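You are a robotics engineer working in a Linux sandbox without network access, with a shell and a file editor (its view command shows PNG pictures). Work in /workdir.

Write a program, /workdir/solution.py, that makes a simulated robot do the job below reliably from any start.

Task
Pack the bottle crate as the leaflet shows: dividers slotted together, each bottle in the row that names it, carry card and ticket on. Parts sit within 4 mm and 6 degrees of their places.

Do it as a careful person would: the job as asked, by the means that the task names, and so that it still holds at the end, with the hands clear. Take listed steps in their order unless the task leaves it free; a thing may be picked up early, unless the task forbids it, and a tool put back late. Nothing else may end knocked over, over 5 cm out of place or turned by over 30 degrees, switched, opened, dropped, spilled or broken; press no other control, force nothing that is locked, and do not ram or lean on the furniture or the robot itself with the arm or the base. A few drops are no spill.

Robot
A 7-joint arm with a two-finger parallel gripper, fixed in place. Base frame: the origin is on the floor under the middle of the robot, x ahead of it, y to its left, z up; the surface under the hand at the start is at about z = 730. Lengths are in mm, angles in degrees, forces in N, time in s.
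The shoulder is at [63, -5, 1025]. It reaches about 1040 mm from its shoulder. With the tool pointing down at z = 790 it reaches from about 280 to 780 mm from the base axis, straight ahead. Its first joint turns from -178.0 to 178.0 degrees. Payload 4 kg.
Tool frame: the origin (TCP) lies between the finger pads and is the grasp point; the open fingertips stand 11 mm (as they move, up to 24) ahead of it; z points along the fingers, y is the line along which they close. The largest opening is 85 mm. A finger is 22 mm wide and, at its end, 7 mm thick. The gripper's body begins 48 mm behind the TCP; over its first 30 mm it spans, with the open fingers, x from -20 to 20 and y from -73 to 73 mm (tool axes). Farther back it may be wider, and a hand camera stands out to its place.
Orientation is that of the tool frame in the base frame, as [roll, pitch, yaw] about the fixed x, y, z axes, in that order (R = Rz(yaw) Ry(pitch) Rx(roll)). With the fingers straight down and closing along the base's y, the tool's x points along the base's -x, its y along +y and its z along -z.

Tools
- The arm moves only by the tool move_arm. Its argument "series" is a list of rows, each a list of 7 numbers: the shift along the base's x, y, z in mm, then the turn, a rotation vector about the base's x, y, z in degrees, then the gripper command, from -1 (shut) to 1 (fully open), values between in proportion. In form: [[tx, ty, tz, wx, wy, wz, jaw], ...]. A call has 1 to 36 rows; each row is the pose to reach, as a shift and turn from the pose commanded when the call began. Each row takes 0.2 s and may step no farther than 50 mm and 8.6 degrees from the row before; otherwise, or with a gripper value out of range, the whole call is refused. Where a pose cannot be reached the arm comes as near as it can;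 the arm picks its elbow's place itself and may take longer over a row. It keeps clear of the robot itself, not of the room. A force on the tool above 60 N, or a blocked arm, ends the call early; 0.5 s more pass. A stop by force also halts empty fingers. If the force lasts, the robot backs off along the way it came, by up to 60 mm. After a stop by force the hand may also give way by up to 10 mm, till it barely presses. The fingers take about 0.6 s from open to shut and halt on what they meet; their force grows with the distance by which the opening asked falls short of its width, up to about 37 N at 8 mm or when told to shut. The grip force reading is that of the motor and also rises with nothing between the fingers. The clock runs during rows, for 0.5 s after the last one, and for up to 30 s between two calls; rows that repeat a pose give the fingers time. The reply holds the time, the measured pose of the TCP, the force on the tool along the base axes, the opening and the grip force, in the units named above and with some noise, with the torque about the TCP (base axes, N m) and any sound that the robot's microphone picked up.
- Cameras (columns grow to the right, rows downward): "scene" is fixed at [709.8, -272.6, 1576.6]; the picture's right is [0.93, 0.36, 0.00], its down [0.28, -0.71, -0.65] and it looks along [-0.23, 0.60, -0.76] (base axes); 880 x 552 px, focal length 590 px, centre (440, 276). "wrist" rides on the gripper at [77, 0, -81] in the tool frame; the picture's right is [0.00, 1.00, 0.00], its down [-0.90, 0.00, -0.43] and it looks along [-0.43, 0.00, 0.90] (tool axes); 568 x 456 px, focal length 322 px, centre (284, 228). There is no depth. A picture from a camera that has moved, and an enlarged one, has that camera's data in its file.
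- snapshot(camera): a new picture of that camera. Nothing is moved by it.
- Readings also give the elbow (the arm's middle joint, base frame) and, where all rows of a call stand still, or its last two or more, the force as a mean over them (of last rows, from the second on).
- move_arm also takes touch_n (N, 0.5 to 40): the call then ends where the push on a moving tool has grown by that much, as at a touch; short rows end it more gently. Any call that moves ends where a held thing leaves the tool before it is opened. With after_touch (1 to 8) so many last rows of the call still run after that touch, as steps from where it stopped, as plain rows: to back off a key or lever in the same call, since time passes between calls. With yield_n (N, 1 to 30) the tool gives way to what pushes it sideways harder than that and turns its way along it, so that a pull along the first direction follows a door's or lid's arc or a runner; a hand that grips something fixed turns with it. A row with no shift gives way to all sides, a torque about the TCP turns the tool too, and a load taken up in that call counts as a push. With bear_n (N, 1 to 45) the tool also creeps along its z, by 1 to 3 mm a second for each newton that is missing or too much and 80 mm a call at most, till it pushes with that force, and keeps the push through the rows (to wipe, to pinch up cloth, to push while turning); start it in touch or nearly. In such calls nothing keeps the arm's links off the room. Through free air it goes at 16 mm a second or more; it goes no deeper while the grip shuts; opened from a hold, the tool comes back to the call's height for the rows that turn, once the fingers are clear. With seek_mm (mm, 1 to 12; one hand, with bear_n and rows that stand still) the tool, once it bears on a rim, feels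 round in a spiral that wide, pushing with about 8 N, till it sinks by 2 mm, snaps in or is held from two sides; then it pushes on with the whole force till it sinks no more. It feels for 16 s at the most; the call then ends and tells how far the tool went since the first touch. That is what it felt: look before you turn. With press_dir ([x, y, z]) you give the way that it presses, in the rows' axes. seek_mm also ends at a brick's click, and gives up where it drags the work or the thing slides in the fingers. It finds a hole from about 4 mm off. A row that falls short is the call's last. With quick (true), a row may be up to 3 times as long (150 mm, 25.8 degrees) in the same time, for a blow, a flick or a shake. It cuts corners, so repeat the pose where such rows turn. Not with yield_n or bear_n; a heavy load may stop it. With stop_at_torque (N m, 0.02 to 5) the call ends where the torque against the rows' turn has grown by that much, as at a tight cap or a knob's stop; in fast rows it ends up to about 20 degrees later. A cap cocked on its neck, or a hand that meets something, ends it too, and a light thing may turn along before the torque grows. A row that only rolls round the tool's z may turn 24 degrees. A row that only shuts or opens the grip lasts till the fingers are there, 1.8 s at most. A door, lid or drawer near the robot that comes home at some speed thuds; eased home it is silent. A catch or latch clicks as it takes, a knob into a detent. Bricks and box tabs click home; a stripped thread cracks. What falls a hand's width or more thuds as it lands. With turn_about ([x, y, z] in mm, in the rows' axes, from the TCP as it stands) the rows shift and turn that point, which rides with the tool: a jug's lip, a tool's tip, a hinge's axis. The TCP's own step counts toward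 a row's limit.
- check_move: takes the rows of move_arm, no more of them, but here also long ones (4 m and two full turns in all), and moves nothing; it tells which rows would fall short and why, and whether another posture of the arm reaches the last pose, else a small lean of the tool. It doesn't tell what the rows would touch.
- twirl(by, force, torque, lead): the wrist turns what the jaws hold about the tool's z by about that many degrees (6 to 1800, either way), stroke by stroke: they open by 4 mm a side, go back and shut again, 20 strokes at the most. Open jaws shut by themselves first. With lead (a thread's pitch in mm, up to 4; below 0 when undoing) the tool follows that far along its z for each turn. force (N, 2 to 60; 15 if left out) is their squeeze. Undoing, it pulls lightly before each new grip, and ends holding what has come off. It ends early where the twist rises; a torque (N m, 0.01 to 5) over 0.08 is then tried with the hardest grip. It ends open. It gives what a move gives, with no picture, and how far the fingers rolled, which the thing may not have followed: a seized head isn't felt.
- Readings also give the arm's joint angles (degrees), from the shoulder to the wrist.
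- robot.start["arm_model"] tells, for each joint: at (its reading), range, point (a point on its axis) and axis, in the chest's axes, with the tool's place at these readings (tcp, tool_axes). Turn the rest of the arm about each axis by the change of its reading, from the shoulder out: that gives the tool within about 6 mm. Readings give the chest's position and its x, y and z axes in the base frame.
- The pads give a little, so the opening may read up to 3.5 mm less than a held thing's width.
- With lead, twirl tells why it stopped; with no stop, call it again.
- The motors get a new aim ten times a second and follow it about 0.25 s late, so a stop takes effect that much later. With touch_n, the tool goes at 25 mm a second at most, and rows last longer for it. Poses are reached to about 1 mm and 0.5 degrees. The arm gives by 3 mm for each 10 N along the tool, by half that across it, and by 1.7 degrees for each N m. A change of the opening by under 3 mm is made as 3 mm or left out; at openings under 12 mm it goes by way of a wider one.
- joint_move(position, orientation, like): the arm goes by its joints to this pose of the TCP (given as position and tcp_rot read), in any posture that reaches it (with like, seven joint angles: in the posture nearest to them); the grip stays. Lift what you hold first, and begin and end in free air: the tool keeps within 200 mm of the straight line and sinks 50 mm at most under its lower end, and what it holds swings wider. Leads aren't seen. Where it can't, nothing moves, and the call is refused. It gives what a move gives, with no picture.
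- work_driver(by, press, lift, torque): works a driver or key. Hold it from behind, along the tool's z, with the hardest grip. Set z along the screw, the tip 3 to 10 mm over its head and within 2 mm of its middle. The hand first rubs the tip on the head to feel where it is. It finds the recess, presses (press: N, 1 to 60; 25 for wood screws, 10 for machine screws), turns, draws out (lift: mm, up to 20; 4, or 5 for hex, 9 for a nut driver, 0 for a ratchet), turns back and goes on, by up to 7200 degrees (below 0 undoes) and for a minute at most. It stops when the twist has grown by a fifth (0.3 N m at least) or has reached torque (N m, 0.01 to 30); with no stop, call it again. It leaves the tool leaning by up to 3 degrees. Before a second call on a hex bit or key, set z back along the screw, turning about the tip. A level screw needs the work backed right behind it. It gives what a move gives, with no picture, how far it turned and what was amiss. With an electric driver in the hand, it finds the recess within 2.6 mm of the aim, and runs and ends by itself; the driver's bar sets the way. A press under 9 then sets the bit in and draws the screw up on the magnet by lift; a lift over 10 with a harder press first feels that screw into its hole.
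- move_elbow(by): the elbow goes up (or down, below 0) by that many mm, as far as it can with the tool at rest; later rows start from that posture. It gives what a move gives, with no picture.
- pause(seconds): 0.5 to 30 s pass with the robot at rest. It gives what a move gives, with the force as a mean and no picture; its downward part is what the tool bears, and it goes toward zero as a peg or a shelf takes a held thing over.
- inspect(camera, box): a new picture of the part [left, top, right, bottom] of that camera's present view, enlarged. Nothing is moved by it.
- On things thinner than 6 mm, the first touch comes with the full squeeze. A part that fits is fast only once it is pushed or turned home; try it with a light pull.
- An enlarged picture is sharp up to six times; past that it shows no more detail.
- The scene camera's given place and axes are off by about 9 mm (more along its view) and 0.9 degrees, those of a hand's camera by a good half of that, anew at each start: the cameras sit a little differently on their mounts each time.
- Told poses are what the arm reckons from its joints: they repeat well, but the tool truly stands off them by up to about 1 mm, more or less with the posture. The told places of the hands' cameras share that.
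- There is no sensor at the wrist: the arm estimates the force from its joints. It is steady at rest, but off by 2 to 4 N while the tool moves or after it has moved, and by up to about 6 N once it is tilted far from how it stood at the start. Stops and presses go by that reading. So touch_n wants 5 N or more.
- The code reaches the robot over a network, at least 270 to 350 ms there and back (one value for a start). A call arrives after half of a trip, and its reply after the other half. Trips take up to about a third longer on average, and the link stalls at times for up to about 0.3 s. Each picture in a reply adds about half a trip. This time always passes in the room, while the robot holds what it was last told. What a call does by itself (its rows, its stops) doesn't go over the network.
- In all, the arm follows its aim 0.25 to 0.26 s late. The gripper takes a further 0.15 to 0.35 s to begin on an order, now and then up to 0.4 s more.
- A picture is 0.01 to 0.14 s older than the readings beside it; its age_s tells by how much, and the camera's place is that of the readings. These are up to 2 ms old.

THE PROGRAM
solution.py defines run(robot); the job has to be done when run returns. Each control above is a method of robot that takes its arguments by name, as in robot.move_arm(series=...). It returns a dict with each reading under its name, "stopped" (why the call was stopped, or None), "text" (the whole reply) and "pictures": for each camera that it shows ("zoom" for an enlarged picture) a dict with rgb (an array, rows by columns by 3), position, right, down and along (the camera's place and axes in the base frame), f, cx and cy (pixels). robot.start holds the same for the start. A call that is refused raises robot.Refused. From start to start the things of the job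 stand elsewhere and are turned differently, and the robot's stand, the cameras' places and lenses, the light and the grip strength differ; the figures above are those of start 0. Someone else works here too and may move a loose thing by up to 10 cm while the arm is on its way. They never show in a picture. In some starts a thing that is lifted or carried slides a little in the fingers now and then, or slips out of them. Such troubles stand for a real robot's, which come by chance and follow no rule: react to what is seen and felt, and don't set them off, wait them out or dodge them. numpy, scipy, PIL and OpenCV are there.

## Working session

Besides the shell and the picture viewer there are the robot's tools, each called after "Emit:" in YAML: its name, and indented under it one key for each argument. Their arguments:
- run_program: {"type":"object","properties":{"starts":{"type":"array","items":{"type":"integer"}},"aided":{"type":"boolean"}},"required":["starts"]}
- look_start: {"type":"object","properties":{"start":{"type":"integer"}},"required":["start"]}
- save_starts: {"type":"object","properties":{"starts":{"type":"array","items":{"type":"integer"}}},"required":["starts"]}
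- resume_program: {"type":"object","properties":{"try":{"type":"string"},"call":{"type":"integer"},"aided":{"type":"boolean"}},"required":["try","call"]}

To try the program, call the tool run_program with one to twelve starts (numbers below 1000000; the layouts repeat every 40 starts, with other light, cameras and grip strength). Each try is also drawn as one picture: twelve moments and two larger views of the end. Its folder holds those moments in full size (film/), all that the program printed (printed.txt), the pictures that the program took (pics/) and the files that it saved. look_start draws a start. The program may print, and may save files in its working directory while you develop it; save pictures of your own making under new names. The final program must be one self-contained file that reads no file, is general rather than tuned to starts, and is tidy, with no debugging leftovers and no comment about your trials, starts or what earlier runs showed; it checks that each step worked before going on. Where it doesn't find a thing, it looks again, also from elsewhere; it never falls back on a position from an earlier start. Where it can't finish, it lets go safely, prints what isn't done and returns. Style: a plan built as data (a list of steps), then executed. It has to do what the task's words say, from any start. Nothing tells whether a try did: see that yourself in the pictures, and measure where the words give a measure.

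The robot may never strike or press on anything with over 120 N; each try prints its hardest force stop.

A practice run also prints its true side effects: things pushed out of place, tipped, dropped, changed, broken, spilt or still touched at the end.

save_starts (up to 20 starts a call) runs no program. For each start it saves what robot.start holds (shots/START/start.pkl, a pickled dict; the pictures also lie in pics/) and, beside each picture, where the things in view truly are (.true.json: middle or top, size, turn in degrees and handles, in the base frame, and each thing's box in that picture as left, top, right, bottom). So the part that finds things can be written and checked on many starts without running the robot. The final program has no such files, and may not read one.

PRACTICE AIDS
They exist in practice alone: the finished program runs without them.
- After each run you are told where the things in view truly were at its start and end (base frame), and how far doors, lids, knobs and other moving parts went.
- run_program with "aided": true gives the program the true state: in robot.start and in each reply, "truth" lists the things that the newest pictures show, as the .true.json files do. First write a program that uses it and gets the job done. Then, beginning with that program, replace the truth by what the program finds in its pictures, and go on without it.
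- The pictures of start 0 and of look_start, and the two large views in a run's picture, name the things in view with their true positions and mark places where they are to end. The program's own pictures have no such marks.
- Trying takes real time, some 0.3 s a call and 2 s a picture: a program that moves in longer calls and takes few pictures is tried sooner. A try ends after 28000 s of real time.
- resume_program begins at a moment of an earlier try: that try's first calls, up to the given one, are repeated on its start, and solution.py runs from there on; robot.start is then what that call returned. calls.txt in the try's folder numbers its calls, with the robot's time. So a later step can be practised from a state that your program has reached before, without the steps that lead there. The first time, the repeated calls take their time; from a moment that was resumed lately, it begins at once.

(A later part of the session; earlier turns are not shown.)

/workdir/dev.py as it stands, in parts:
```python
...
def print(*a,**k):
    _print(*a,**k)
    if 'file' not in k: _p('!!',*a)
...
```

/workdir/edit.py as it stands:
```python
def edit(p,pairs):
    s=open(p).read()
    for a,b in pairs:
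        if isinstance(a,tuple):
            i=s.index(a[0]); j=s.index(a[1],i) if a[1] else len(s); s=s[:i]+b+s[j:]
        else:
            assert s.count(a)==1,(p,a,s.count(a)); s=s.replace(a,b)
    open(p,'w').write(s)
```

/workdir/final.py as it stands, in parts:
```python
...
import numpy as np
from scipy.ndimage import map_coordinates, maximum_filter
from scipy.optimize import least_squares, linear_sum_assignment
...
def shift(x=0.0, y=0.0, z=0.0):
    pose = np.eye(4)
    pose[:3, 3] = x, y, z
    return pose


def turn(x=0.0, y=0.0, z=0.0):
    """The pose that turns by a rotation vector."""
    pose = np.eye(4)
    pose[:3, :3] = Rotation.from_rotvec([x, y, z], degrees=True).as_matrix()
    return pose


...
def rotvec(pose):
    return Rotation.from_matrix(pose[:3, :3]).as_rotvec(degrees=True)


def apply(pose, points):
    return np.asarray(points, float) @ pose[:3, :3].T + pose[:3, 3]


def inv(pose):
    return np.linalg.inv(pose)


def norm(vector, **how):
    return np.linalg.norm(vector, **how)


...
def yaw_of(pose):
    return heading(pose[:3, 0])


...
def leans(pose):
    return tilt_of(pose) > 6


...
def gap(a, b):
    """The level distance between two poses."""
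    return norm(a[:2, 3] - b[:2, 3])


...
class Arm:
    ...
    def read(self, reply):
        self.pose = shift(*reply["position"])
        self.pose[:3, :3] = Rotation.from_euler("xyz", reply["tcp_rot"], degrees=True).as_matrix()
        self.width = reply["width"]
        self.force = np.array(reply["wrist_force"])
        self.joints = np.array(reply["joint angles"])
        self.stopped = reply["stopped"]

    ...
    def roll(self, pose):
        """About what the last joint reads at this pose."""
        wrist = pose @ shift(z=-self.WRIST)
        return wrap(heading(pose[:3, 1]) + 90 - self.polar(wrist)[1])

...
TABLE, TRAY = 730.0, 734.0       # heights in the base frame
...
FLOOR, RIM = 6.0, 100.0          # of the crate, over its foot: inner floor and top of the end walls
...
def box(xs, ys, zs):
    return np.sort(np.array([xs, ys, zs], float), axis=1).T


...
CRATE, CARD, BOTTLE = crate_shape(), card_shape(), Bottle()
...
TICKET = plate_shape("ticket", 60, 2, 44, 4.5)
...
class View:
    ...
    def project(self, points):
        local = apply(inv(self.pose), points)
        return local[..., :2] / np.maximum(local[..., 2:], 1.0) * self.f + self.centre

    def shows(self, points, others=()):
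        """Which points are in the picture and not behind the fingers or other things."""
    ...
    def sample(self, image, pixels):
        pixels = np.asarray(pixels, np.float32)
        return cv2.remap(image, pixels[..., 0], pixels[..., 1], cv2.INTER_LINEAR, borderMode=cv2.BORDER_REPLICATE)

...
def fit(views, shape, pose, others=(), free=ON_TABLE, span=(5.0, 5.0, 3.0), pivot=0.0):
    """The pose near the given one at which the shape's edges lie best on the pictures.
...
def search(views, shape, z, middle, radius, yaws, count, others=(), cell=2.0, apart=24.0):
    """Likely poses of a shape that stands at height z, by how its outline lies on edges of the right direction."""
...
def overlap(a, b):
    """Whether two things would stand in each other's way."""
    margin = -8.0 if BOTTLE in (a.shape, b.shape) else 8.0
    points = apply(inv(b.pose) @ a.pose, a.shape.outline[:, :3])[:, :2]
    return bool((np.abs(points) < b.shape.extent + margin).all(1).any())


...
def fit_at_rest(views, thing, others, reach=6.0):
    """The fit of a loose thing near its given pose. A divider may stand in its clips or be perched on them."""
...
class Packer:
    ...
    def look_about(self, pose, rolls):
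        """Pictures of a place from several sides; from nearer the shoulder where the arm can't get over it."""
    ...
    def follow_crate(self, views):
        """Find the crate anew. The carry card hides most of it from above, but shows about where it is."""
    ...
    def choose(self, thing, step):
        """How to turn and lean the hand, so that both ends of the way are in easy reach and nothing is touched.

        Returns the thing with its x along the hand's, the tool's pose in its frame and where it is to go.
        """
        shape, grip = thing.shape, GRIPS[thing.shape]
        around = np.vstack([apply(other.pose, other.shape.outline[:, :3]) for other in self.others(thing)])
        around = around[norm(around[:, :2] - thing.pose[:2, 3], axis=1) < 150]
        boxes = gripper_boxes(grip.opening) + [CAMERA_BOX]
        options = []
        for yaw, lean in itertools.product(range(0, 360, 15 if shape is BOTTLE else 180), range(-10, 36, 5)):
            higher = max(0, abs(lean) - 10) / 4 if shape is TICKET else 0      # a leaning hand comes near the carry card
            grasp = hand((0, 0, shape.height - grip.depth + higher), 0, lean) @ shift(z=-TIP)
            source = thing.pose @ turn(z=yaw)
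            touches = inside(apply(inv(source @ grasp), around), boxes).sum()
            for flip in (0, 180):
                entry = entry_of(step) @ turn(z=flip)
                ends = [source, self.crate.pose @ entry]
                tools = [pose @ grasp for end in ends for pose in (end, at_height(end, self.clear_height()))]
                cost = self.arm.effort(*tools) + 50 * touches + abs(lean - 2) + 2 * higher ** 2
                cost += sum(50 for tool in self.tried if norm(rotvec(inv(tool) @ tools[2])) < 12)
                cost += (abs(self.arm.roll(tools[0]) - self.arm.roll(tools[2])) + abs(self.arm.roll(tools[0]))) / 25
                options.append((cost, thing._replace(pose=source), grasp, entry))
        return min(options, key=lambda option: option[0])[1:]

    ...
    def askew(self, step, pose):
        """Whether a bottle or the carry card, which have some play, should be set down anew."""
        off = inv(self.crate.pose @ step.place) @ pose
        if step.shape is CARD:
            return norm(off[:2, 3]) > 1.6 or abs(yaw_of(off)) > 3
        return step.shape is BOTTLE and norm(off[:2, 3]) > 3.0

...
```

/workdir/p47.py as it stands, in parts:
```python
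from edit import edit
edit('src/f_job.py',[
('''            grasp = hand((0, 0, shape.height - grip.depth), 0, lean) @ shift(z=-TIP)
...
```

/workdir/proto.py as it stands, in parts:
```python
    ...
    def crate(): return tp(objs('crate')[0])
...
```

```bash
cd /workdir && cat src/e_finding.py
```

```text
# ---------------------------------------------------------------- finding

TINT_LEEWAY = 3.2        # the largest tint_gap between a colour and the kind that it is taken for


def overlap(a, b):
    """Whether two things would stand in each other's way."""
    margin = -8.0 if BOTTLE in (a.shape, b.shape) else 8.0
    points = apply(inv(b.pose) @ a.pose, a.shape.outline[:, :3])[:, :2]
    return bool((np.abs(points) < b.shape.extent + margin).all(1).any())


def merit_of(found):
    return (2 * found.support + found.ends) / 3


def fit_standing(views, thing, others, reach=6.0):
    """The fit of a thing that stands upright near its given pose."""
    if thing.shape is BOTTLE:
        return fit(views, BOTTLE, thing.pose, others, (0, 1), (reach, reach))
    return fit(views, thing.shape, thing.pose, others, span=(reach, reach, 40 * reach / thing.shape.extent.max()))


def fit_perched(views, divider, others):
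    """The fit of a divider that has fallen back near its upright pose and rides on a clip with one end."""
    rise = 0.6 * CLIP
    poses = [divider.pose @ shift(z=rise) @ turn(y=side * np.degrees(rise / divider.shape.extent[0])) for side in (-1, 1)]
    fits = [fit_standing(views, divider._replace(pose=pose), others, 12.0) for pose in poses]
    pose = max(fits, key=merit_of).pose
    return fit(views, divider.shape, pose, others, (2, 4, 0, 1, 5), (3.0, 2.0, 2.0), divider.shape.height)


def fit_at_rest(views, thing, others, reach=6.0):
    """The fit of a loose thing near its given pose. A divider may stand in its clips or be perched on them."""
    if thing.shape not in DIVIDERS:
        return fit_standing(views, thing, others, reach)
    divider = thing._replace(pose=standing(*thing.pose[:2, 3], TRAY, yaw_of(thing.pose)))
    found = fit_standing(views, divider, others, reach)
    if found.support < 0.85 and (found.support > 0.4 or tilt_of(thing.pose) > 3):
        perched = fit_perched(views, divider, others)
        if merit_of(perched) > max(0.7, merit_of(found) + 0.1):
            return perched
    return found


def best_of(views, shape, guesses, count, others, least):
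    """Up to count things of this shape, fitted from the guesses, that are well supported and stand apart."""
    guesses = [Thing(shape, pose, shape.name) for pose in guesses]
    fits = [fit_at_rest(views, guess, others) for guess in guesses if not any(overlap(guess, other) for other in others)]
    fits = [found for found in fits if found.support >= least and found.ends >= 0.6 * least]
    most = max([found.count for found in fits] + [1])
    chosen = []
    for found in sorted(fits, key=lambda found: -merit_of(found) * min(1, 1.6 * found.count / most)):
        thing = Thing(shape, found.pose, shape.name)
        if not any(overlap(thing, other) for other in [*others, *chosen]):
            chosen.append(thing)
    return chosen[:count]


def tint_of(colours):
    """The hue and saturation of the more colourful half of some samples, which leaves out glare and lettering."""
    hsv = cv2.cvtColor(np.float32(colours)[None] / 255, cv2.COLOR_RGB2HSV)[0]
    chroma = hsv[:, 1] * hsv[:, 2]
    hsv = hsv[chroma >= np.median(chroma)]
    return np.median(wrap(hsv[:, 0])), np.median(hsv[:, 1])


def tint_gap(tint, kind):
    hue, saturation = TINTS[kind]
    return np.hypot(wrap(tint[0] - hue) / 12, (tint[1] - saturation) / 0.15)


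def match_tints(tints, kinds):
    """Pairs of a tint's index and a kind, shared out so that they fit best; poor matches are left out."""
    gaps = np.array([[tint_gap(tint, kind) for kind in kinds] for tint in tints]).reshape(len(tints), len(kinds))
    pairs = zip(*linear_sum_assignment(np.minimum(gaps, TINT_LEEWAY) ** 2))
    return [(i, kinds[k]) for i, k in pairs if gaps[i, k] < TINT_LEEWAY]


def cap_tint(views, pose, others=()):
    lying = tilt_of(pose) > 55
    rings = [ring(5, z, 12, x=-7) for z in (103, 109)] if lying else [ring(radius, 115, 12) for radius in (4, 8)]
    points = apply(pose, np.vstack(rings)[:, :3])
    colours = np.vstack([view.colours(points, others) for view in views])
    return tint_of(colours) if len(colours) > 6 else (180.0, 0.0)


def kind_of_bottle(views, pose, others=()):
    tint = cap_tint(views, pose, others)
    kind = min(TINTS, key=lambda kind: tint_gap(tint, kind))
    return kind if tint_gap(tint, kind) < TINT_LEEWAY else None


def label_points(crate, row):
    return apply(crate, [(row + x, -81.5, z) for x in np.linspace(-21, 21, 22) for z in np.linspace(42, 51.5, 6)])


def blueness(view):
    """A picture of how much bluer each pixel is than what is around it, from 0 to 1."""
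    blue = view.tones[..., 2] - view.tones[..., 0]
    around = cv2.medianBlur(np.uint8(np.clip(blue * 100 + 128, 0, 255)), 61) / 100 - 1.28
    return np.float32(np.clip((blue - np.maximum(around, -0.12)) * 4 - 0.1, 0, 1))


def blue_share(views, blues, ticket, heights, others=()):
    """How blue the pictures are where the ticket's face would be at these heights."""
    face = apply(ticket, [(x, 0, z) for x in range(-27, 28, 6) for z in heights])
    samples = [view.sample(blue, view.project(face)[None])[0][view.shows(face, others)] for view, blue in zip(views, blues)]
    return np.concatenate([[0]] + samples).mean()


def best_rival(views, divider, others):
    """Dividers look alike from slot to slot: the best support for the other length, or for a place one slot along."""
    twin = SHORT if divider.shape is LONG else LONG
    rivals = [Thing(shape, divider.pose @ shift(side * x), "")
              for shape, x in ((divider.shape, 50), (twin, 30)) for side in (-1, 1)]
    return max(fit_standing(views, rival, others).support for rival in rivals)


def find_crate_roughly(views):
    """The crate, from single pictures of a camera whose error is not known yet."""
    fits = [fit([view], CRATE, pose, span=(6.0, 6.0, 3.0)) for view in views
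            for pose in search([view], CRATE, TABLE, apply(view.pose, [0, -60, 480]), 260, range(0, 180, 3), 3, cell=3.0)]
    best = max(fits, key=lambda found: found.support * min(1, found.count / 350))
    return best.pose if best.support > 0.5 else None


def find_again(views, thing):
    """The pose of the crate or the carry card, which may have been moved a little; None if it isn't seen."""
    yaws = yaw_of(thing.pose) + np.arange(-60, 61, 2)
    guesses = search(views, thing.shape, thing.pose[2, 3], thing.pose[:3, 3], 150, yaws, 12)
    found = best_of(views, thing.shape, [thing.pose] + guesses, 1, [], 0.75 if thing.shape is CARD else 0.52)
    return found[0].pose if found else None


def find_card(views, middle, others):
    guesses = search(views, CARD, TRAY, middle, 650, range(0, 180, 3), 8, others, cell=3.0)
    return best_of(views, CARD, guesses, 1, others, 0.72)


def find_dividers(views, middle, counts, others):
    found = []
    for shape in DIVIDERS:
        if counts[shape.name]:
            guesses = search(views, shape, TRAY, middle, 400, np.arange(0, 180, 1.5), 60, others + found)
            found += best_of(views, shape, guesses, counts[shape.name], others + found, 0.62)
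    return found


def find_ticket(views, middle, others):
    """The ticket is the blue thing that has its edges."""
    patch, blues = Patch(middle, 650, 3.0), [blueness(view) for view in views]
    total, weight = 0.0, 1.0
    for view, image in zip(views, blues):
        blue, seen = patch.lay(view, image, TRAY + 30, others)
        total, weight = total + blue * seen, weight + seen
    spots = patch.peaks(cv2.GaussianBlur(np.float32(total / weight), (0, 0), 3), 8, 60)
    guesses = [pose for spot in spots
               for pose in search(views, TICKET, TRAY, patch.xy[spot], 24, range(0, 180, 4), 6, others, apart=10)]
    poses = [fit_standing(views, Thing(TICKET, pose, ""), others).pose for pose in guesses]
    shares = [blue_share(views, blues, pose, (10, 16, 34, 40), others) for pose in poses]
    least = max(0.5, 0.75 * max(shares))
    return best_of(views, TICKET, [pose for pose, share in zip(poses, shares) if share > least], 1, others, 0.5)


def find_bottles(views, middle, kinds, others):
    guesses = search(views, BOTTLE, TRAY, middle, 650, [0], 36, others)
    bottles = best_of(views, BOTTLE, guesses, 18, others, 0.62)
    tints = [cap_tint(views, bottle.pose, [other for other in bottles if other is not bottle]) for bottle in bottles]
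    return [bottles[index]._replace(name=kind) for index, kind in match_tints(tints, kinds)]


# ---------------------------------------------------------------- finding a bottle that was dropped

AXES = np.array([(turn(z=yaw) @ turn(y=tilt))[:3, 2] for tilt in range(0, 113, 7)
                 for yaw in np.linspace(0, 360, 1 + int(50 * np.sin(np.radians(tilt))), endpoint=False)])


def cap_of(pose):
    return apply(pose, [0, 0, Bottle.CAP_MIDDLE])


def bottle_along(axis, cap):
    """The pose of a bottle with this axis and its cap at this point. Its y is level."""
    return standing(*cap, heading(axis)) @ turn(y=heading([axis[2], norm(axis[:2])])) @ shift(z=-Bottle.CAP_MIDDLE)


def fit_stray(views, pose, others):
    """The fit of a bottle that stands, leans or lies near this pose."""
    for free, span in (((1, 3, 2, 0, 4), (6.0, 9.0, 7.0)), ((0, 4, 2, 1, 3), (7.0, 10.0, 3.0))):
        found = fit(views, BOTTLE, pose, others, free, span, Bottle.CAP_MIDDLE)
        pose = bottle_along(found.pose[:3, 2], cap_of(found.pose))
    return found._replace(pose=pose)


def tintedness(view, kind):
    """A picture of how bright in a kind's tint it is around each pixel, from 0 to 1."""
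    hue, saturation, value = cv2.split(cv2.cvtColor(np.float32(view.rgb) / 255, cv2.COLOR_RGB2HSV))
    share = np.exp(-tint_gap((hue, saturation), kind) ** 2) * np.minimum(1, value / np.percentile(value, 60)) ** 2
    return cv2.GaussianBlur(np.float32(share), (0, 0), 4)


def whiteness(view):
    """A picture of how white it is around each pixel, from 0 to 1."""
    share = np.minimum(1, view.rgb.min(2) / np.percentile(view.rgb.max(2), 95)) ** 2
    return cv2.GaussianBlur(np.float32(share), (0, 0), 4)


def likely_caps(views, middle, kind, others):
    """Points over the table, outside the known things, that all pictures show in a kind's tint; the best first."""
    patch, heights = Patch(middle, 650, 5.0), np.arange(TABLE + 12, TABLE + 200, 8)
    total, weight = np.zeros((2,) + patch.xy.shape[:2] + heights.shape, np.float32)
    for view in views:
        image = tintedness(view, kind)
        for level, z in enumerate(heights):
            share, seen = patch.lay(view, image, z, others)
            total[..., level] += seen * np.log(share + 0.03)
            weight[..., level] += seen
    score = (total - 3) / (weight + 1)
    i, j, level = np.nonzero((score == maximum_filter(score, (5, 5, 3))) & (weight > 1))
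    points = np.column_stack([patch.xy[i, j], heights[level]])[np.argsort(-score[i, j, level])]
    for shape, pose, _ in others:
        points = points[~inside(apply(inv(pose), points), shape.boxes, 5.0)]
    return points


def likely_axes(views, whites, cap, others):
    """For a bottle with its cap here: upright, and the three axes at which its white label shows best."""
    def white_at(heights):
        total, weight = 0.0, 1.0
        for (view, white), z in itertools.product(zip(views, whites), heights):
            way = view.eye - cap
            side = way - AXES * (AXES @ way)[:, None]
            size = norm(side, axis=1)
            points = cap + AXES * (z - Bottle.CAP_MIDDLE) + side * (Bottle.BODY / size)[:, None]
            seen = view.shows(points, others) * size / norm(way)
            total, weight = total + seen * view.sample(white, view.project(points)[None])[0], weight + seen
        return total / weight

    score = white_at((36, 49)) - white_at((12, 70))
    lowest = cap[2] - AXES[:, 2] * Bottle.CAP_MIDDLE - Bottle.BODY * norm(AXES[:, :2], axis=1)
    score[lowest < TABLE - 13] = -1
    chosen = [AXES[0]]
    for _ in range(3):
        score[AXES @ chosen[-1] > 0.98] = -1
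        chosen.append(AXES[score.argmax()])
    return chosen


def find_strays(views, middle, kind, count, others):
    """Up to so many bottles of a kind, wherever and however they have come to rest."""
    whites = [whiteness(view) for view in views]
    fits = [fit_stray(views, bottle_along(axis, cap), others) for cap in likely_caps(views, middle, kind, others)[:12]
            for axis in likely_axes(views, whites, cap, others)]
    found = []
    for seen in sorted(fits, key=lambda seen: -seen.support):
        waist = apply(seen.pose, [[0, 0, 45]])
        new = not any(inside(apply(inv(pose), waist), shape.boxes).any() for shape, pose, _ in others + found)
        if new and seen.support > 0.72 and seen.count > 60 and kind_of_bottle(views, seen.pose, others) == kind:
            found.append(Thing(BOTTLE, seen.pose, kind))
    return found[:count]
```

```bash
cd /workdir && cat t58.py; cat dev.py; grep -n "card" runs/051_start249/log.txt | tail -30 | cut -c1-220
```

```text
import re,glob,numpy as np
for f in sorted(glob.glob('runs/0[34]*/log.txt')):
    if int(f[5:8]) not in (35,38,43,44,45): continue
    L=open(f).read().split('\n'); out=[]; crate=None; lean=None
    num=lambda s:np.array([float(x) for x in s.split()])
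    for l in L:
        if 'check_crate' in l and 'truth' in l: crate=num(re.search(r'truth\[(.*?)\]',l)[1])
        if 'ticket lean' in l: lean=l.split('lean ')[1].split()[0]; out.append('T'+lean)
        if 'carry card lean' in l: out.append('C')
        if 'shown_in_place carry' in l and 'truth' in l:
            d=num(re.search(r' d \[(.*?)\]',l)[1]); t=num(re.search(r'truth\[(.*?)\]',l)[1]); n=int(re.search(r' n (\d+)',l)[1])
            if n<120: continue
            m=np.array([-d[1],d[0]]); true=m+np.array([-t[1],t[0]])-crate[:2]
            out.append(f'{m[0]:.1f},{m[1]:.1f}/{true[0]:.1f},{true[1]:.1f}')
    print(f[5:17],' '.join(out))


# ==== development logging ====
import pickle, time, traceback
_LOG=[]; _L=open('log.txt','w'); _S={'truth':[], 'tag':'start','calls':0,'t':0}
def _p(*x): print(f"[{_S['calls']} {_S['t']:.0f}s]",*[np.round(a,1) if isinstance(a,np.ndarray) else a for a in x],file=_L,flush=True)
np.set_printoptions(suppress=True,linewidth=200)
def _tp(t):
    p=standing(t['centre'][0],t['centre'][1],t['foot_top_z'][0],t['yaw'])
    if 'crate' in t['name']: p=p@shift(y=4.4)
    if 'card' in t['name']: p=p@turn(z=90)
    return p
def _err(name,pose):
    c=[t for t in _S['truth'] if name in t['name']]
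    if not c: return ''
    t=min(c,key=lambda t:gap(_tp(t),pose)); d=inv(pose)@_tp(t)
    return f"truth{np.round(d[:3,3],1)} yaw {wrap(yaw_of(d),180):.1f} tilt {t['tilt']}" if gap(_tp(t),pose)<40 else ''
_DROPS={}; _NDROPS=0; _POOL=list(range(19))
def _maybe_drop(r,k):
    p=_S['packer']; i=len(p.done)
    if i not in _DROPS or not p.held or p.lowest(p.arm.aim)<TRAY+15: return
    rows=k['series']
    if _DROPS[i]>=len(rows): _DROPS[i]-=len(rows); return
    j=_DROPS.pop(i); jaw=p.arm.jaw_for(p.arm.width+7)
    rows=[row[:6]+[jaw if m>=j-2 else row[6]] for m,row in enumerate(rows[:j+2])]
    r.move_arm(series=rows+rows[-1:]*3); out=r.move_arm(series=[[0]*6+[-1]]*4)
    out['stopped']=f'TEST DROP at {np.round(out["position"]).tolist()} crate frame {apply(inv(p.crate.pose),out["position"]).round().tolist()}'; return out
class _Robot:
    def __init__(s,r): s.r=r; s.start=r.start; s.Refused=r.Refused; _S['truth']=r.start.get('truth',[]); s.last=r.start
    def __getattr__(s,n):
        def call(**k):
            out=_maybe_drop(s.r,k) if n=='move_arm' and _DROPS else None
            out=out or getattr(s.r,n)(**k); _S['calls']+=1
            if 't' in out: _S['t']=out['t']
            if 'truth' in out and out.get('pictures'): _S['truth']=out['truth']
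            if 'position' in out and n!='check_move':
                s.last=out
                if out['stopped']: _p('   stop:',out['stopped'][:90],np.array(out['wrist_force']),out['width'])
                if 'short' in out['text'] or 'reach' in out['text']: _p('   TEXT',out['text'][-420:].replace(chr(10),' '))
                if 'sound' in out['text'] or 'thud' in out['text']: _p('   SOUND',out['text'][-150:])
                _S['elbow']=min(_S.get('elbow',9999),out['elbow'][2])
            for p in out.get('pictures',{}).values():
                _LOG.append(dict(tag=_S['tag'],call=_S['calls'],pic={**p,'rgb':cv2.imencode('.png',p['rgb'])[1]},width=s.last['width'],truth=out.get('truth')))
            return out
        return call
def _wrap(owner,name,show):
    f=owner[name] if isinstance(owner,dict) else getattr(owner,name)
    def g(*a,**k):
        old=_S['tag']; _S['tag']=old+'/'+name
        try:
            out=f(*a,**k); show(out,*a); return out
        finally: _S['tag']=old
    owner.__setitem__(name,g) if isinstance(owner,dict) else setattr(owner,name,g)
_G=globals()
def _fit(out,views,shape,pose,*a):
    if _S['tag'].replace('/fit_standing','').split('/')[-2] in('take','check_crate','check_hold','shown_in_place','stand_up'):
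        d=inv(pose)@out.pose; _p('  ',_S['tag'].split('/')[-2],shape.name,f'sup {out.support:.2f} e {out.ends:.2f} n {out.count} d',d[:3,3],rotvec(d),_err(shape.name if shape is not BOTTLE else 'small',out.pose))
_wrap(_G,'fit',_fit)
_wrap(_G,'best_rival',lambda out,*a:_p('   rival',round(out,2)))
_wrap(_G,'blue_share',lambda out,*a:_p('   blue',round(out,2)) if 'ticket_sits' in _S['tag'] else None)
_wrap(_G,'calibrate',lambda out,lens,v,t:_p('calib',len(t),lens.error[:3,3],rotvec(lens.error).round(2).tolist(),_err('crate',out[0])))
_wrap(_G,'match_tints',lambda out,t,k:_p('tints',' '.join(f'{dict(out).get(i,"?")[:4]}:{h:.0f}/{s:.2f}' for i,(h,s) in enumerate(t))))
_wrap(Packer,'take_stock',lambda out,s,v,st:_p('stock',' '.join(f'{t.name[:5]}({t.pose[0,3]:.0f},{t.pose[1,3]:.0f})'+(f'[z{t.pose[2,3]:.0f} tilt {tilt_of(t.pose):.0f}]' if tilt_of(t.pose)>0.01 else '') for t in [s.crate]+s.loose)))
_wrap(Packer,'choose',lambda out,s,t,st:_p(st.name,'lean',round(float(180-tilt_of(out[1]))),'strain',round(s.arm.strain(out[0].pose@out[1],s.crate.pose@out[2]@out[1])),'joints',s.arm.joints.round()))
_wrap(Packer,'choose_righting',lambda out,s,b,k:_p('righting',apply(b.pose,[0,0,58]),round(tilt_of(b.pose)),out and (round(180-tilt_of(out[1])),out[2].width)))
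_wrap(Arm,'can_follow',lambda out,s,p:_p('   can follow',out,p[-1][:3,3],round(yaw_of(p[-1])),round(s.stretch(p[-1]))))
_wrap(Packer,'pick_up',lambda out,s,*a:_p('   picked',s.arm.joints.round(),s.arm.width))
_wrap(Packer,'let_go',lambda out,s,*a:_p('   let go',s.arm.joints.round()))
_wrap(Arm,'feel',lambda out,s,*a:_p('   feel short',round(out,1),s.force,s.width))
for _n in ('take','check_crate','check_hold','find_placed','shown_in_place','ticket_sits','line_up','post_ticket','survey','look_about','read_labels','press_home','stand_up','set_down'): _wrap(Packer,_n,lambda *a:None)
_run=run; _print=print
def print(*a,**k):
    _print(*a,**k)
    if 'file' not in k: _p('!!',*a)
def run(robot):
    t0=time.process_time(); packers=[]
    init=Packer.__init__
    def keep(s,r):
        init(s,r); packers.append(s); _S['packer']=s
        g=np.random.default_rng(int(r.start['pictures']['wrist']['rgb'].sum()))
        for i in g.choice(_POOL,_NDROPS,replace=False): _DROPS[int(i)]=int(g.integers(1,24))
    Packer.__init__=keep
    try: _run(_Robot(robot))
    finally:
        _p('end cpu',round(time.process_time()-t0),'lowest elbow',_S.get('elbow'))
        pickle.dump(dict(log=_LOG,truth=robot.start.get('truth'),mount=packers[0].lens.mount,error=packers[0].lens.error,crate=packers[0].crate and packers[0].crate.pose,start={k:v for k,v in robot.start.items() if k!='pictures'}),open('data.pkl','wb'))
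205:[301 682s] carry card lean 5 strain 0 joints [ 19.  35. -32.  93.  21.  58. -81.]
206:[304 687s]    take carry card sup 1.00 e 1.00 n 252 d [0.  0.1 0. ] [0. 0. 0.] truth[ 0.  -0.1  0. ] yaw 0.0 tilt 0
207:[306 690s]    take carry card sup 0.98 e 0.89 n 216 d [-0.2 -0.1  0. ] [ 0.  0. -0.] truth[ 0.2 -0.   0. ] yaw 0.1 tilt 0
210:[312 704s]    check_hold carry card sup 0.98 e 0.98 n 155 d [ 0.3  0.2 -0.1] [-0.  0. -0.] truth[-0.2 -0.5 -0.4] yaw 0.3 tilt 0
211:[312 704s]    check_hold carry card sup 0.98 e 0.98 n 155 d [ 0.3  0.2 -0.1] [ 0.  0. -0.] truth[-0.2 -0.5 -0.4] yaw 0.3 tilt 0
216:[317 714s]    shown_in_place carry card sup 0.99 e 0.94 n 157 d [-0.2  0.3  0. ] [ 0.  0. -0.] truth[ 0.1 -0.7  0. ] yaw 0.2 tilt 0
247:[369 808s]    shown_in_place carry card sup 0.98 e 0.98 n 66 d [-0.9  0.2  0. ] [ 0.   0.  -0.2] truth[ 0.1 -1.   0. ] yaw 0.3 tilt 0
249:[378 828s]    shown_in_place carry card sup 1.00 e 0.99 n 519 d [-0.5 -0.   0. ] [ 0.   0.  -0.3] truth[ 0.1 -0.9  0. ] yaw 0.3 tilt 0
```

```bash
cd /workdir && sed -i "s#runs/0\[34\]\*#runs/0[345]*#; s#not in (35,38,43,44,45)#not in (43,44,45,51)#" t58.py && python t58.py; sed -n 214,252p runs/051_start249/log.txt | cut -c1-170; tail -22 runs/051_start245/log.txt | cut -c1-170
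```

```text
043_start125 C 0.6,-0.2/0.3,0.6 T30 0.1,0.6/0.1,1.9
043_start160 C 0.1,0.6/1.0,0.8 T0 0.4,-0.7/0.5,0.0
043_start161 C 0.2,-0.5/0.6,0.5 T30 0.3,1.5/-0.7,2.0
043_start162 C -0.5,0.0/-1.1,-1.0 T35 T35 T35 -0.6,2.7/-0.6,2.7 C -1.1,-0.5/-1.0,-1.0
043_start174 C -0.1,0.1/-0.1,0.6 T30 -0.5,1.2/-1.0,0.9
043_start203 C 0.1,-0.1/0.1,0.6 T15 0.2,-0.2/0.1,0.6
043_start207 C 0.1,-0.3/1.0,-0.4 T10 0.8,-1.2/1.0,-0.4
043_start82/ C 0.4,0.2/1.0,0.0 T35 T35 T35 T10 T10 0.3,-0.7/1.1,0.0
044_start200 C 0.9,-0.5/1.8,0.4 T5 1.3,-1.3/1.9,0.3
044_start202 C -0.2,0.2/-1.1,0.5 T5 -0.6,0.1/-1.1,0.5
044_start204 C 0.2,-0.3/0.3,-0.4 T35 0.9,2.5/0.4,3.5 C -0.1,0.2/-0.8,0.7
044_start206 C -0.0,0.2/-0.2,0.6 T10 -0.3,0.3/-0.3,0.6
044_start212 C 0.4,-0.3/-0.6,0.5 T10 0.1,-0.5/-0.8,0.5
044_start213 C 0.4,-0.2/-0.4,0.1 T10 0.1,-0.4/-0.5,0.1
044_start214 C -0.1,0.1/-0.1,0.7 T35 -0.6,3.4/-0.8,2.8 C -0.1,-0.1/-0.2,-0.4
044_start215 C -0.3,0.4/-0.3,0.6 T35 T35 0.3,3.6/0.0,3.6 C -0.2,0.0/-0.3,0.6
044_start216 C 0.5,0.3/0.3,-0.2 T10 0.8,0.7/0.3,-0.2
044_start217 C 0.0,0.1/0.7,0.6 T35 0.6,1.6/1.2,3.5
044_start218 
044_start243 C -0.0,0.1/0.3,-0.8 T10 -0.0,-0.9/0.3,-0.8
045_start218 C 0.0,1.2/-0.3,2.0 T5 -0.7,0.1/-0.3,2.0
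051_start240 C 0.6,-0.2/-0.0,-0.8 T5 -0.1,-0.5/0.6,0.1
051_start241 C 0.3,-0.5/0.8,0.6 T0 1.0,-0.5/0.0,-0.1
051_start242 C -0.1,0.2/-0.3,-0.2 T5 -1.1,-0.5/-0.4,-0.1
051_start245 C -0.0,-0.8/-0.4,-0.2 T0 -0.6,-1.2/-0.4,-1.6
051_start248 C -0.7,-0.1/-0.4,0.0 T10 -0.7,-0.8/-0.3,-0.0
051_start249 C -0.3,-0.2/0.1,0.0 T5 0.0,-0.5/0.6,-0.8
051_start250 C 0.4,-0.3/-0.3,-0.1 T5 T10 0.5,-0.8/0.4,0.6
051_start254 C -0.4,-0.6/-1.4,-1.1 T30 -0.7,0.4/-0.3,-0.3
051_start255 C -0.5,-0.4/0.5,-0.4 T25 0.2,-0.9/-0.4,0.6
051_start256 C -0.3,-0.4/-0.4,0.5 T10 -0.3,-0.6/-0.4,0.6
051_start257 C -0.3,0.5/-0.4,-0.3 T25 -0.4,-0.0/-0.3,0.7
051_start283 C -0.0,0.1/0.3,-0.8 T10 0.1,-0.9/0.4,-0.8
[314 710s]    feel short 2.0 [0.6 0.1 2. ] 5.9
[316 714s]    let go [ 15.  38. -55.  91.  34.  63. -12.]
[317 714s]    shown_in_place carry card sup 0.99 e 0.94 n 157 d [-0.2  0.3  0. ] [ 0.  0. -0.] truth[ 0.1 -0.7  0. ] yaw 0.2 tilt 0
[317 714s] ticket lean 5 strain 0 joints [ 15.  38. -55.  91.  34.  63. -12.]
[321 720s]    take ticket sup 0.87 e 0.73 n 108 d [-0.1  0.3  0. ] [ 0.   0.  -0.1] truth[-0.7  0.   0. ] yaw 0.2 tilt 0
[323 723s]    take ticket sup 0.96 e 0.92 n 54 d [0.1 0.2 0. ] [0.  0.  0.1] truth[-0.8 -0.2  0. ] yaw 0.1 tilt 0
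[324 726s]    feel short 0.2 [-0.6  0.6  2.3] 21.1
[327 732s]    picked [ 42.  42. -69.  91.  42.  80.  20.] 2.0
[330 740s]    check_crate crate sup 0.91 e 0.95 n 132 d [0.1 1.2 0. ] [ 0.   0.  -0.4] truth[ 0.2 -1.3  0. ] yaw 0.6 tilt 0
[333 743s]    check_crate crate sup 0.88 e 1.00 n 83 d [-1.3 -0.7  0. ] [0.  0.  0.6] truth[ 1.5 -0.6  0. ] yaw -0.0 tilt 0
[335 745s]    check_crate crate sup 0.88 e 1.00 n 68 d [-0.5 -0.4  0. ] [0.  0.  0.3] truth[ 2.  -0.2  0. ] yaw -0.3 tilt 0
[337 751s]    stop: stopped in row 12: the force on the tool changed by as much as was asked; the commanded po [-1.9  1.   0.5] 2.0
[337 751s]    feel short 6.8 [-1.9  1.   0.5] 2.0
[340 756s]    stop: stopped in row 10: the force on the tool changed by as much as was asked; the commanded po [-0.1  1.5  1.9] 2.0
[340 756s]    feel short 10.9 [-0.1  1.5  1.9] 2.0
[343 762s]    stop: stopped in row 12: the force on the tool changed by as much as was asked; the commanded po [-1.6 -0.3  1.7] 2.0
[343 762s]    feel short 7.7 [-1.6 -0.3  1.7] 2.0
[346 768s]    stop: stopped in row 13: the force on the tool changed by as much as was asked; the commanded po [-0.1  1.5  0. ] 2.0
[346 768s]    feel short 5.9 [-0.1  1.5  0. ] 2.0
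[349 774s]    stop: stopped in row 12: the force on the tool changed by as much as was asked; the commanded po [ 0.7 -0.9  0.5] 2.0
[349 774s]    feel short 8.5 [ 0.7 -0.9  0.5] 2.0
[352 780s]    stop: stopped in row 12: the force on the tool changed by as much as was asked; the commanded po [-1.4 -0.3  0.8] 2.0
[352 780s]    feel short 8.1 [-1.4 -0.3  0.8] 2.0
[355 786s]    stop: stopped in row 10: the force on the tool changed by as much as was asked; the commanded po [-0.8  1.9  0.1] 2.0
[355 786s]    feel short 10.6 [-0.8  1.9  0.1] 2.0
[358 792s]    stop: stopped in row 14: the force on the tool changed by as much as was asked; the commanded po [1.4 1.  0.2] 2.0
[358 792s]    feel short 4.7 [1.4 1.  0.2] 2.0
[366 806s]    check_crate crate sup 0.94 e 0.97 n 153 d [1.3 0.8 0. ] [ 0.   0.  -0.5] truth[ 0.2 -0.1  0. ] yaw 0.2 tilt 0
[366 806s]    blue 0.93
[366 806s]    blue 0.0
[368 808s]    check_crate crate sup 0.93 e 0.94 n 152 d [ 0.  -0.1  0. ] [0. 0. 0.] truth[ 0.2 -0.   0. ] yaw 0.1 tilt 0
[368 808s]    blue 0.94
[368 808s]    blue 0.0
[369 808s]    shown_in_place carry card sup 0.98 e 0.98 n 66 d [-0.9  0.2  0. ] [ 0.   0.  -0.2] truth[ 0.1 -1.   0. ] yaw 0.3 tilt 0
[378 828s]    check_crate crate sup 0.91 e 0.88 n 152 d [-0.   0.5  0. ] [0.  0.  0.3] truth[0.3 0.4 0. ] yaw -0.1 tilt 0
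[378 828s]    shown_in_place carry card sup 1.00 e 0.99 n 519 d [-0.5 -0.   0. ] [ 0.   0.  -0.3] truth[ 0.1 -0.9  0. ] yaw 0.3 tilt 0
[378 828s] !! The crate is packed.
[378 828s] end cpu 95 lowest elbow 1208.9
[316 728s]    shown_in_place carry card sup 0.98 e 0.96 n 155 d [-0.8  0.   0. ] [0. 0. 0.] truth[-1.1  0.2  0. ] yaw -0.5 tilt 0
[316 728s] ticket lean 0 strain 0 joints [ 73.  21.   4. 105.   9.  41. -36.]
[320 736s]    take ticket sup 0.86 e 0.75 n 109 d [-0.  -0.5  0. ] [ 0.   0.  -0.2] truth[-0.3  0.3  0. ] yaw 0.1 tilt 0
[322 738s]    take ticket sup 0.95 e 0.88 n 56 d [ 0.1 -0.   0. ] [ 0.   0.  -0.1] truth[-0.4  0.3  0. ] yaw 0.2 tilt 0
[323 741s]    feel short -0.4 [ 1.1 -1.2  0. ] 20.9
[326 748s]    picked [ 79.  33. -27.  81.  15.  69.  29.] 2.0
[328 750s]    check_crate crate sup 0.85 e 0.94 n 129 d [0.1 0.3 0. ] [0. 0. 0.] truth[ 0.2 -2.   0. ] yaw -0.5 tilt 0
[331 754s]    check_crate crate sup 0.84 e 1.00 n 89 d [-0.2  0.4  0. ] [0.  0.  0.4] truth[ 0.4 -2.4  0. ] yaw -0.9 tilt 0
[333 756s]    check_crate crate sup 0.92 e 1.00 n 72 d [ 1.4 -1.4  0. ] [ 0.  0. -1.] truth[-1.1 -1.   0. ] yaw 0.1 tilt 0
[335 761s]    stop: stopped in row 14: the force on the tool changed by as much as was asked; the commanded po [1.3 0.7 2.5] 2.0
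[335 761s]    feel short 4.3 [1.3 0.7 2.5] 2.0
[343 775s]    check_crate crate sup 0.87 e 0.84 n 155 d [-0.8  1.1  0. ] [0.  0.  0.4] truth[-0.4 -0.7  0. ] yaw -0.3 tilt 0
[343 775s]    blue 0.93
[343 775s]    blue 0.0
[345 777s]    check_crate crate sup 0.84 e 0.84 n 154 d [ 0.  -0.1  0. ] [0. 0. 0.] truth[-0.4 -0.6  0. ] yaw -0.3 tilt 0
[345 777s]    blue 0.93
[345 777s]    blue 0.0
[346 777s]    shown_in_place carry card sup 0.97 e 0.95 n 58 d [-1.3  0.4  0. ] [0.  0.  0.2] truth[-0.9  0.3  0. ] yaw -0.4 tilt 0
[355 797s]    check_crate crate sup 0.89 e 0.91 n 153 d [0.6 1.2 0. ] [ 0.   0.  -0.2] truth[-0.3 -0.6  0. ] yaw -0.3 tilt 0
[355 797s]    shown_in_place carry card sup 0.96 e 0.97 n 489 d [-1.2  0.6  0. ] [0.  0.  0.2] truth[-1.   0.1  0. ] yaw -0.5 tilt 0
[355 797s] !! The crate is packed.
[355 797s] end cpu 89 lowest elbow 1222.1
```

```bash
cd /workdir && cp -r src src_v051 && python - <<'E'
from edit import edit
edit('src/f_job.py',[
("""                cost += sum(50 for tool in self.tried if norm(rotvec(inv(tool) @ tools[2])) < 12)
""","""                cost += sum(50 for tool in self.tried if norm(rotvec(inv(tool) @ tools[2])) < 12)
                cost += 80 * (shape is not BOTTLE and norm(rotvec(inv(source) @ ends[1])) > 135)      # turned back to front
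"""),
("""        if step.shape is CARD:
            return norm(off[:2, 3]) > 1.6 or abs(yaw_of(off)) > 3
""","""        if step.shape is CARD:      # while the hand has yet to work beside it, it needs some leeway left
            return norm(off[:2, 3]) > (1.6 if len(self.todo) > 1 else 3.0) or abs(yaw_of(off)) > 3
"""),
])
E
sh mk.sh; awk 'length>120{print FILENAME":"FNR": "length}' src/*.py; python -m pyflakes final.py 2>&1 | head; python -m flake8 --version 2>&1 | head -1
```

```text
1764 solution.py
src/a_geometry.py:97: 125
src/b_arm.py:87: 123
src/c_shapes.py:101: 125
src/c_shapes.py:134: 126
src/e_finding.py:27: 122
src/e_finding.py:49: 121
src/e_finding.py:108: 124
src/e_finding.py:123: 122
src/f_job.py:180: 128
src/f_job.py:224: 121
src/f_job.py:234: 124
src/f_job.py:369: 128
src/f_job.py:422: 126
src/f_job.py:496: 124
python3.13: No module named pyflakes
python3.13: No module named flake8
```

```bash
cd /workdir && python - <<'E'
import ast,re,collections
s=open('final.py').read(); t=ast.parse(s)
names=set()
for n in ast.walk(t):
    if isinstance(n,(ast.FunctionDef,ast.ClassDef)): names.add(n.name)
    if isinstance(n,ast.Name) and isinstance(n.ctx,ast.Store) and n.id.isupper(): names.add(n.id)
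    if isinstance(n,ast.Attribute) and isinstance(n.ctx,ast.Store): names.add(n.attr)
    if isinstance(n,ast.alias): names.add((n.asname or n.name).split('.')[0])
use=collections.Counter()
for n in ast.walk(t):
    if isinstance(n,ast.Name) and isinstance(n.ctx,ast.Load): use[n.id]+=1
    if isinstance(n,ast.Attribute) and isinstance(n.ctx,ast.Load): use[n.attr]+=1
print('unused',[n for n in names if not use[n]])
for f in ast.walk(t):
    if isinstance(f,ast.FunctionDef):
        st={n.id for n in ast.walk(f) if isinstance(n,ast.Name) and isinstance(n.ctx,ast.Store)}|{a.arg for a in f.args.args}
        ld={n.id for n in ast.walk(f) if isinstance(n,ast.Name) and isinstance(n.ctx,ast.Load)}
        u=st-ld-{'_','self'}
        if u: print(f.name,u)
E
for f in src/*.py; do awk 'length>120{print FILENAME":"FNR": "$0}' $f; done
```

```text
unused ['force', 'map_coordinates', 'run']
src/a_geometry.py:97:     return [shift(*(place + move * k)) @ turn(*(spin * k)) @ shift(*-place) @ start for k in np.arange(1, count + 1) / count]
src/b_arm.py:87:         return [[*map(float, pose[:3, 3] - self.aim[:3, 3]), *map(float, rotvec(pose @ back)), self.jaw] for pose in poses]
src/c_shapes.py:101:         boxes += [box((s * 98.5, s * 108.5), (-73.5, 73.5), (0, RIM)), box((-108.5, 108.5), (s * 73.5, s * 81.5), (0, 57.5))]
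src/c_shapes.py:134:     boxes = [box((-73.5, 73.5), (-108.5, 108.5), (0, 3)), box((-60, 60), (-3, 3), (3, 32)), box((-52, 52), (-3, 3), (32, 62))]
src/e_finding.py:27:     poses = [divider.pose @ shift(z=rise) @ turn(y=side * np.degrees(rise / divider.shape.extent[0])) for side in (-1, 1)]
src/e_finding.py:49:     fits = [fit_at_rest(views, guess, others) for guess in guesses if not any(overlap(guess, other) for other in others)]
src/e_finding.py:108:     samples = [view.sample(blue, view.project(face)[None])[0][view.shows(face, others)] for view, blue in zip(views, blues)]
src/e_finding.py:123:             for pose in search([view], CRATE, TABLE, apply(view.pose, [0, -60, 480]), 260, range(0, 180, 3), 3, cell=3.0)]
src/f_job.py:180:                 views = views + self.look_about(shift(*np.median([thing.pose[:3, 3] for thing in rough], axis=0)), (-80, 0, 80))
src/f_job.py:224:             higher = max(0, abs(lean) - 10) / 4 if shape is TICKET else 0      # a leaning hand comes near the carry card
src/f_job.py:234:                 cost += 80 * (shape is not BOTTLE and norm(rotvec(inv(source) @ ends[1])) > 135)      # turned back to front
src/f_job.py:369:         near = [thing for thing in self.loose if thing.shape is BOTTLE and not leans(thing.pose) and gap(thing.pose, cap) < 190]
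src/f_job.py:422:             self.follow_crate([view] + self.look_about(self.crate.pose, self.arm.roll(self.arm.aim) + np.array([-40, 40, 0])))
src/f_job.py:496:         inmost = np.add((-87.5, 58.5), np.multiply((-0.25, 0.3), max(0.0, lean - 20)))      # a leaning hand needs more room
```

```bash
cd /workdir && python - <<'E'
from edit import edit
edit('src/a_geometry.py',[
("from scipy.ndimage import map_coordinates, maximum_filter","from scipy.ndimage import maximum_filter"),
("""    return [shift(*(place + move * k)) @ turn(*(spin * k)) @ shift(*-place) @ start for k in np.arange(1, count + 1) / count]
""","""    return [shift(*(place + move * k)) @ turn(*(spin * k)) @ shift(*-place) @ start
            for k in np.arange(1, count + 1) / count]
""")])
edit('src/b_arm.py',[
("""        self.force = np.array(reply["wrist_force"])
""",""),
("""        return [[*map(float, pose[:3, 3] - self.aim[:3, 3]), *map(float, rotvec(pose @ back)), self.jaw] for pose in poses]
""","""        return [np.r_[pose[:3, 3] - self.aim[:3, 3], rotvec(pose @ back), self.jaw].tolist() for pose in poses]
""")])
edit('src/c_shapes.py',[
("""        boxes += [box((s * 98.5, s * 108.5), (-73.5, 73.5), (0, RIM)), box((-108.5, 108.5), (s * 73.5, s * 81.5), (0, 57.5))]
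""","""        boxes += [box((s * 98.5, s * 108.5), (-73.5, 73.5), (0, RIM)),
                  box((-108.5, 108.5), (s * 73.5, s * 81.5), (0, 57.5))]
"""),
("""    boxes = [box((-73.5, 73.5), (-108.5, 108.5), (0, 3)), box((-60, 60), (-3, 3), (3, 32)), box((-52, 52), (-3, 3), (32, 62))]
""","""    boxes = [box((-73.5, 73.5), (-108.5, 108.5), (0, 3)),
             box((-60, 60), (-3, 3), (3, 32)), box((-52, 52), (-3, 3), (32, 62))]
""")])
edit('src/e_finding.py',[
("""    poses = [divider.pose @ shift(z=rise) @ turn(y=side * np.degrees(rise / divider.shape.extent[0])) for side in (-1, 1)]
""","""    slope = np.degrees(rise / divider.shape.extent[0])
    poses = [divider.pose @ shift(z=rise) @ turn(y=side * slope) for side in (-1, 1)]
"""),
("""    fits = [fit_at_rest(views, guess, others) for guess in guesses if not any(overlap(guess, other) for other in others)]
""","""    free = [guess for guess in guesses if not any(overlap(guess, other) for other in others)]
    fits = [fit_at_rest(views, guess, others) for guess in free]
"""),
("""    samples = [view.sample(blue, view.project(face)[None])[0][view.shows(face, others)] for view, blue in zip(views, blues)]
""","""    samples = [view.sample(blue, view.project(face)[None])[0][view.shows(face, others)]
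               for view, blue in zip(views, blues)]
"""),
("""    fits = [fit([view], CRATE, pose, span=(6.0, 6.0, 3.0)) for view in views
            for pose in search([view], CRATE, TABLE, apply(view.pose, [0, -60, 480]), 260, range(0, 180, 3), 3, cell=3.0)]
""","""    fits = []
    for view in views:
        guesses = search([view], CRATE, TABLE, apply(view.pose, [0, -60, 480]), 260, range(0, 180, 3), 3, cell=3.0)
        fits += [fit([view], CRATE, pose, span=(6.0, 6.0, 3.0)) for pose in guesses]
""")])
edit('src/f_job.py',[
("""                views = views + self.look_about(shift(*np.median([thing.pose[:3, 3] for thing in rough], axis=0)), (-80, 0, 80))
""","""                rack = shift(*np.median([thing.pose[:3, 3] for thing in rough], axis=0))
                views = views + self.look_about(rack, (-80, 0, 80))
"""),
("""            higher = max(0, abs(lean) - 10) / 4 if shape is TICKET else 0      # a leaning hand comes near the carry card
""","""            higher = max(0, abs(lean) - 10) / 4 if shape is TICKET else 0      # a leaning hand nears the carry card
"""),
("""                cost += 80 * (shape is not BOTTLE and norm(rotvec(inv(source) @ ends[1])) > 135)      # turned back to front
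""","""                cost += 80 * (shape is not BOTTLE and norm(rotvec(inv(source) @ ends[1])) > 135)      # back to front
"""),
("""        near = [thing for thing in self.loose if thing.shape is BOTTLE and not leans(thing.pose) and gap(thing.pose, cap) < 190]
""","""        upright = [thing for thing in self.loose if thing.shape is BOTTLE and not leans(thing.pose)]
        near = [thing for thing in upright if gap(thing.pose, cap) < 190]
"""),
("""            self.follow_crate([view] + self.look_about(self.crate.pose, self.arm.roll(self.arm.aim) + np.array([-40, 40, 0])))
""","""            rolls = self.arm.roll(self.arm.aim) + np.array([-40, 40, 0])
            self.follow_crate([view] + self.look_about(self.crate.pose, rolls))
"""),
("""        inmost = np.add((-87.5, 58.5), np.multiply((-0.25, 0.3), max(0.0, lean - 20)))      # a leaning hand needs more room
""","""        room = max(0.0, lean - 20)      # that a leaning hand needs beside the carry card
        inmost = (-87.5 - 0.25 * room, 58.5 + 0.3 * room)
""")])
edit('dev.py',[("round(out,1),s.force,s.width","round(out,1),np.array(s.robot.last['wrist_force']),s.width")])
E
sh mk.sh; awk 'length>120{print FILENAME":"FNR": "length}' src/*.py; grep -n "map_coordinates\|\.force" final.py dev.py res.py
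```

```text
1775 solution.py
```

```bash
cd /workdir && for f in runs/0*/printed.txt; do grep -H "left the tool" $f | grep -v "TEST" | cut -c6-75; done | awk -F'[/:]' '{print $1,$3,$4}' | tr '\n' ';' | fold -w 200; echo; ls -d runs/0* | wc -l; grep -l "Giving up" runs/0*/printed.txt | cut -c6-18 | tr '\n' ' '; head -12 runs/051_start250/calls.txt; sed -n '262,272p;358,368p' runs/051_start250/calls.txt | cut -c1-250
```

```text
013_start1 rose water  stopped in row 6;013_start4 vinegar  stopped in row 6;014_start5 short divider  stopped in row 6;014_start9 rose water  stopped in row 6;019_start12 olive oil  stopped in row 6;
019_start16 date syrup  stopped in row 9;019_start16 date syrup  stopped in row 4;019_start5 rose water  stopped in row 6;020_start53 long divider  stopped in row 6;020_start57 vinegar  stopped in row
 6;020_start57 date syrup  stopped in row 4;021_start16 <run_path>.Trouble  stopped in row 6;025_start45 olive oil  stopped in row 6;025_start45 olive oil  stopped in row 6;035_start125 short divider 
 stopped in row 4;035_start127 date syrup  stopped in row 6;035_start127 date syrup  stopped in row 5;035_start127 rose water  stopped in row 5;038_start160 short divider  stopped in row 4;038_start17
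4 short divider  stopped in row 4;043_start174 rose water  stopped in row 4;044_start213 rose water  stopped in row 6;051_start248 long divider  stopped in row 4;051_start248 rose water  stopped in ro
w 6;051_start250 rose water  stopped in row 5;051_start250 ticket  stopped in row 6;
152
012_start0/pr 012_start7/pr 013_start7/pr 014_start14/p 014_start2/pr 014_start5/pr 019_start16/p 019_start2/pr 020_start42/p 025_start42/p 025_start45/p 025_start51/p 025_start52/p 025_start55/p 025_start56/p 025_start58/p 025_start59/p 035_start125/ 038_start161/ 038_start174/ 044_start218/ 1 3.3 s move_arm
2 5.0 s move_arm
3 8.0 s move_arm
4 8.4 s snapshot
5 11.0 s move_arm
6 11.4 s snapshot
7 14.0 s move_arm
8 14.3 s snapshot
9 16.8 s move_arm
10 17.2 s snapshot
11 19.8 s move_arm
12 20.2 s snapshot
262 618.8 s snapshot
263 620.5 s move_arm
264 620.9 s snapshot
265 623.5 s move_arm
266 625.6 s move_arm
267 627.7 s move_arm
268 629.3 s move_arm
269 631.5 s move_arm
270 635.6 s move_arm
271 639.9 s move_arm
272 640.3 s snapshot
358 832.3 s move_arm
359 832.7 s snapshot
360 835.0 s move_arm
361 835.3 s snapshot
362 837.9 s move_arm
363 840.0 s move_arm
364 841.9 s move_arm
365 843.9 s move_arm
366 846.2 s move_arm
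367 848.9 s move_arm
368 850.3 s move_arm
```

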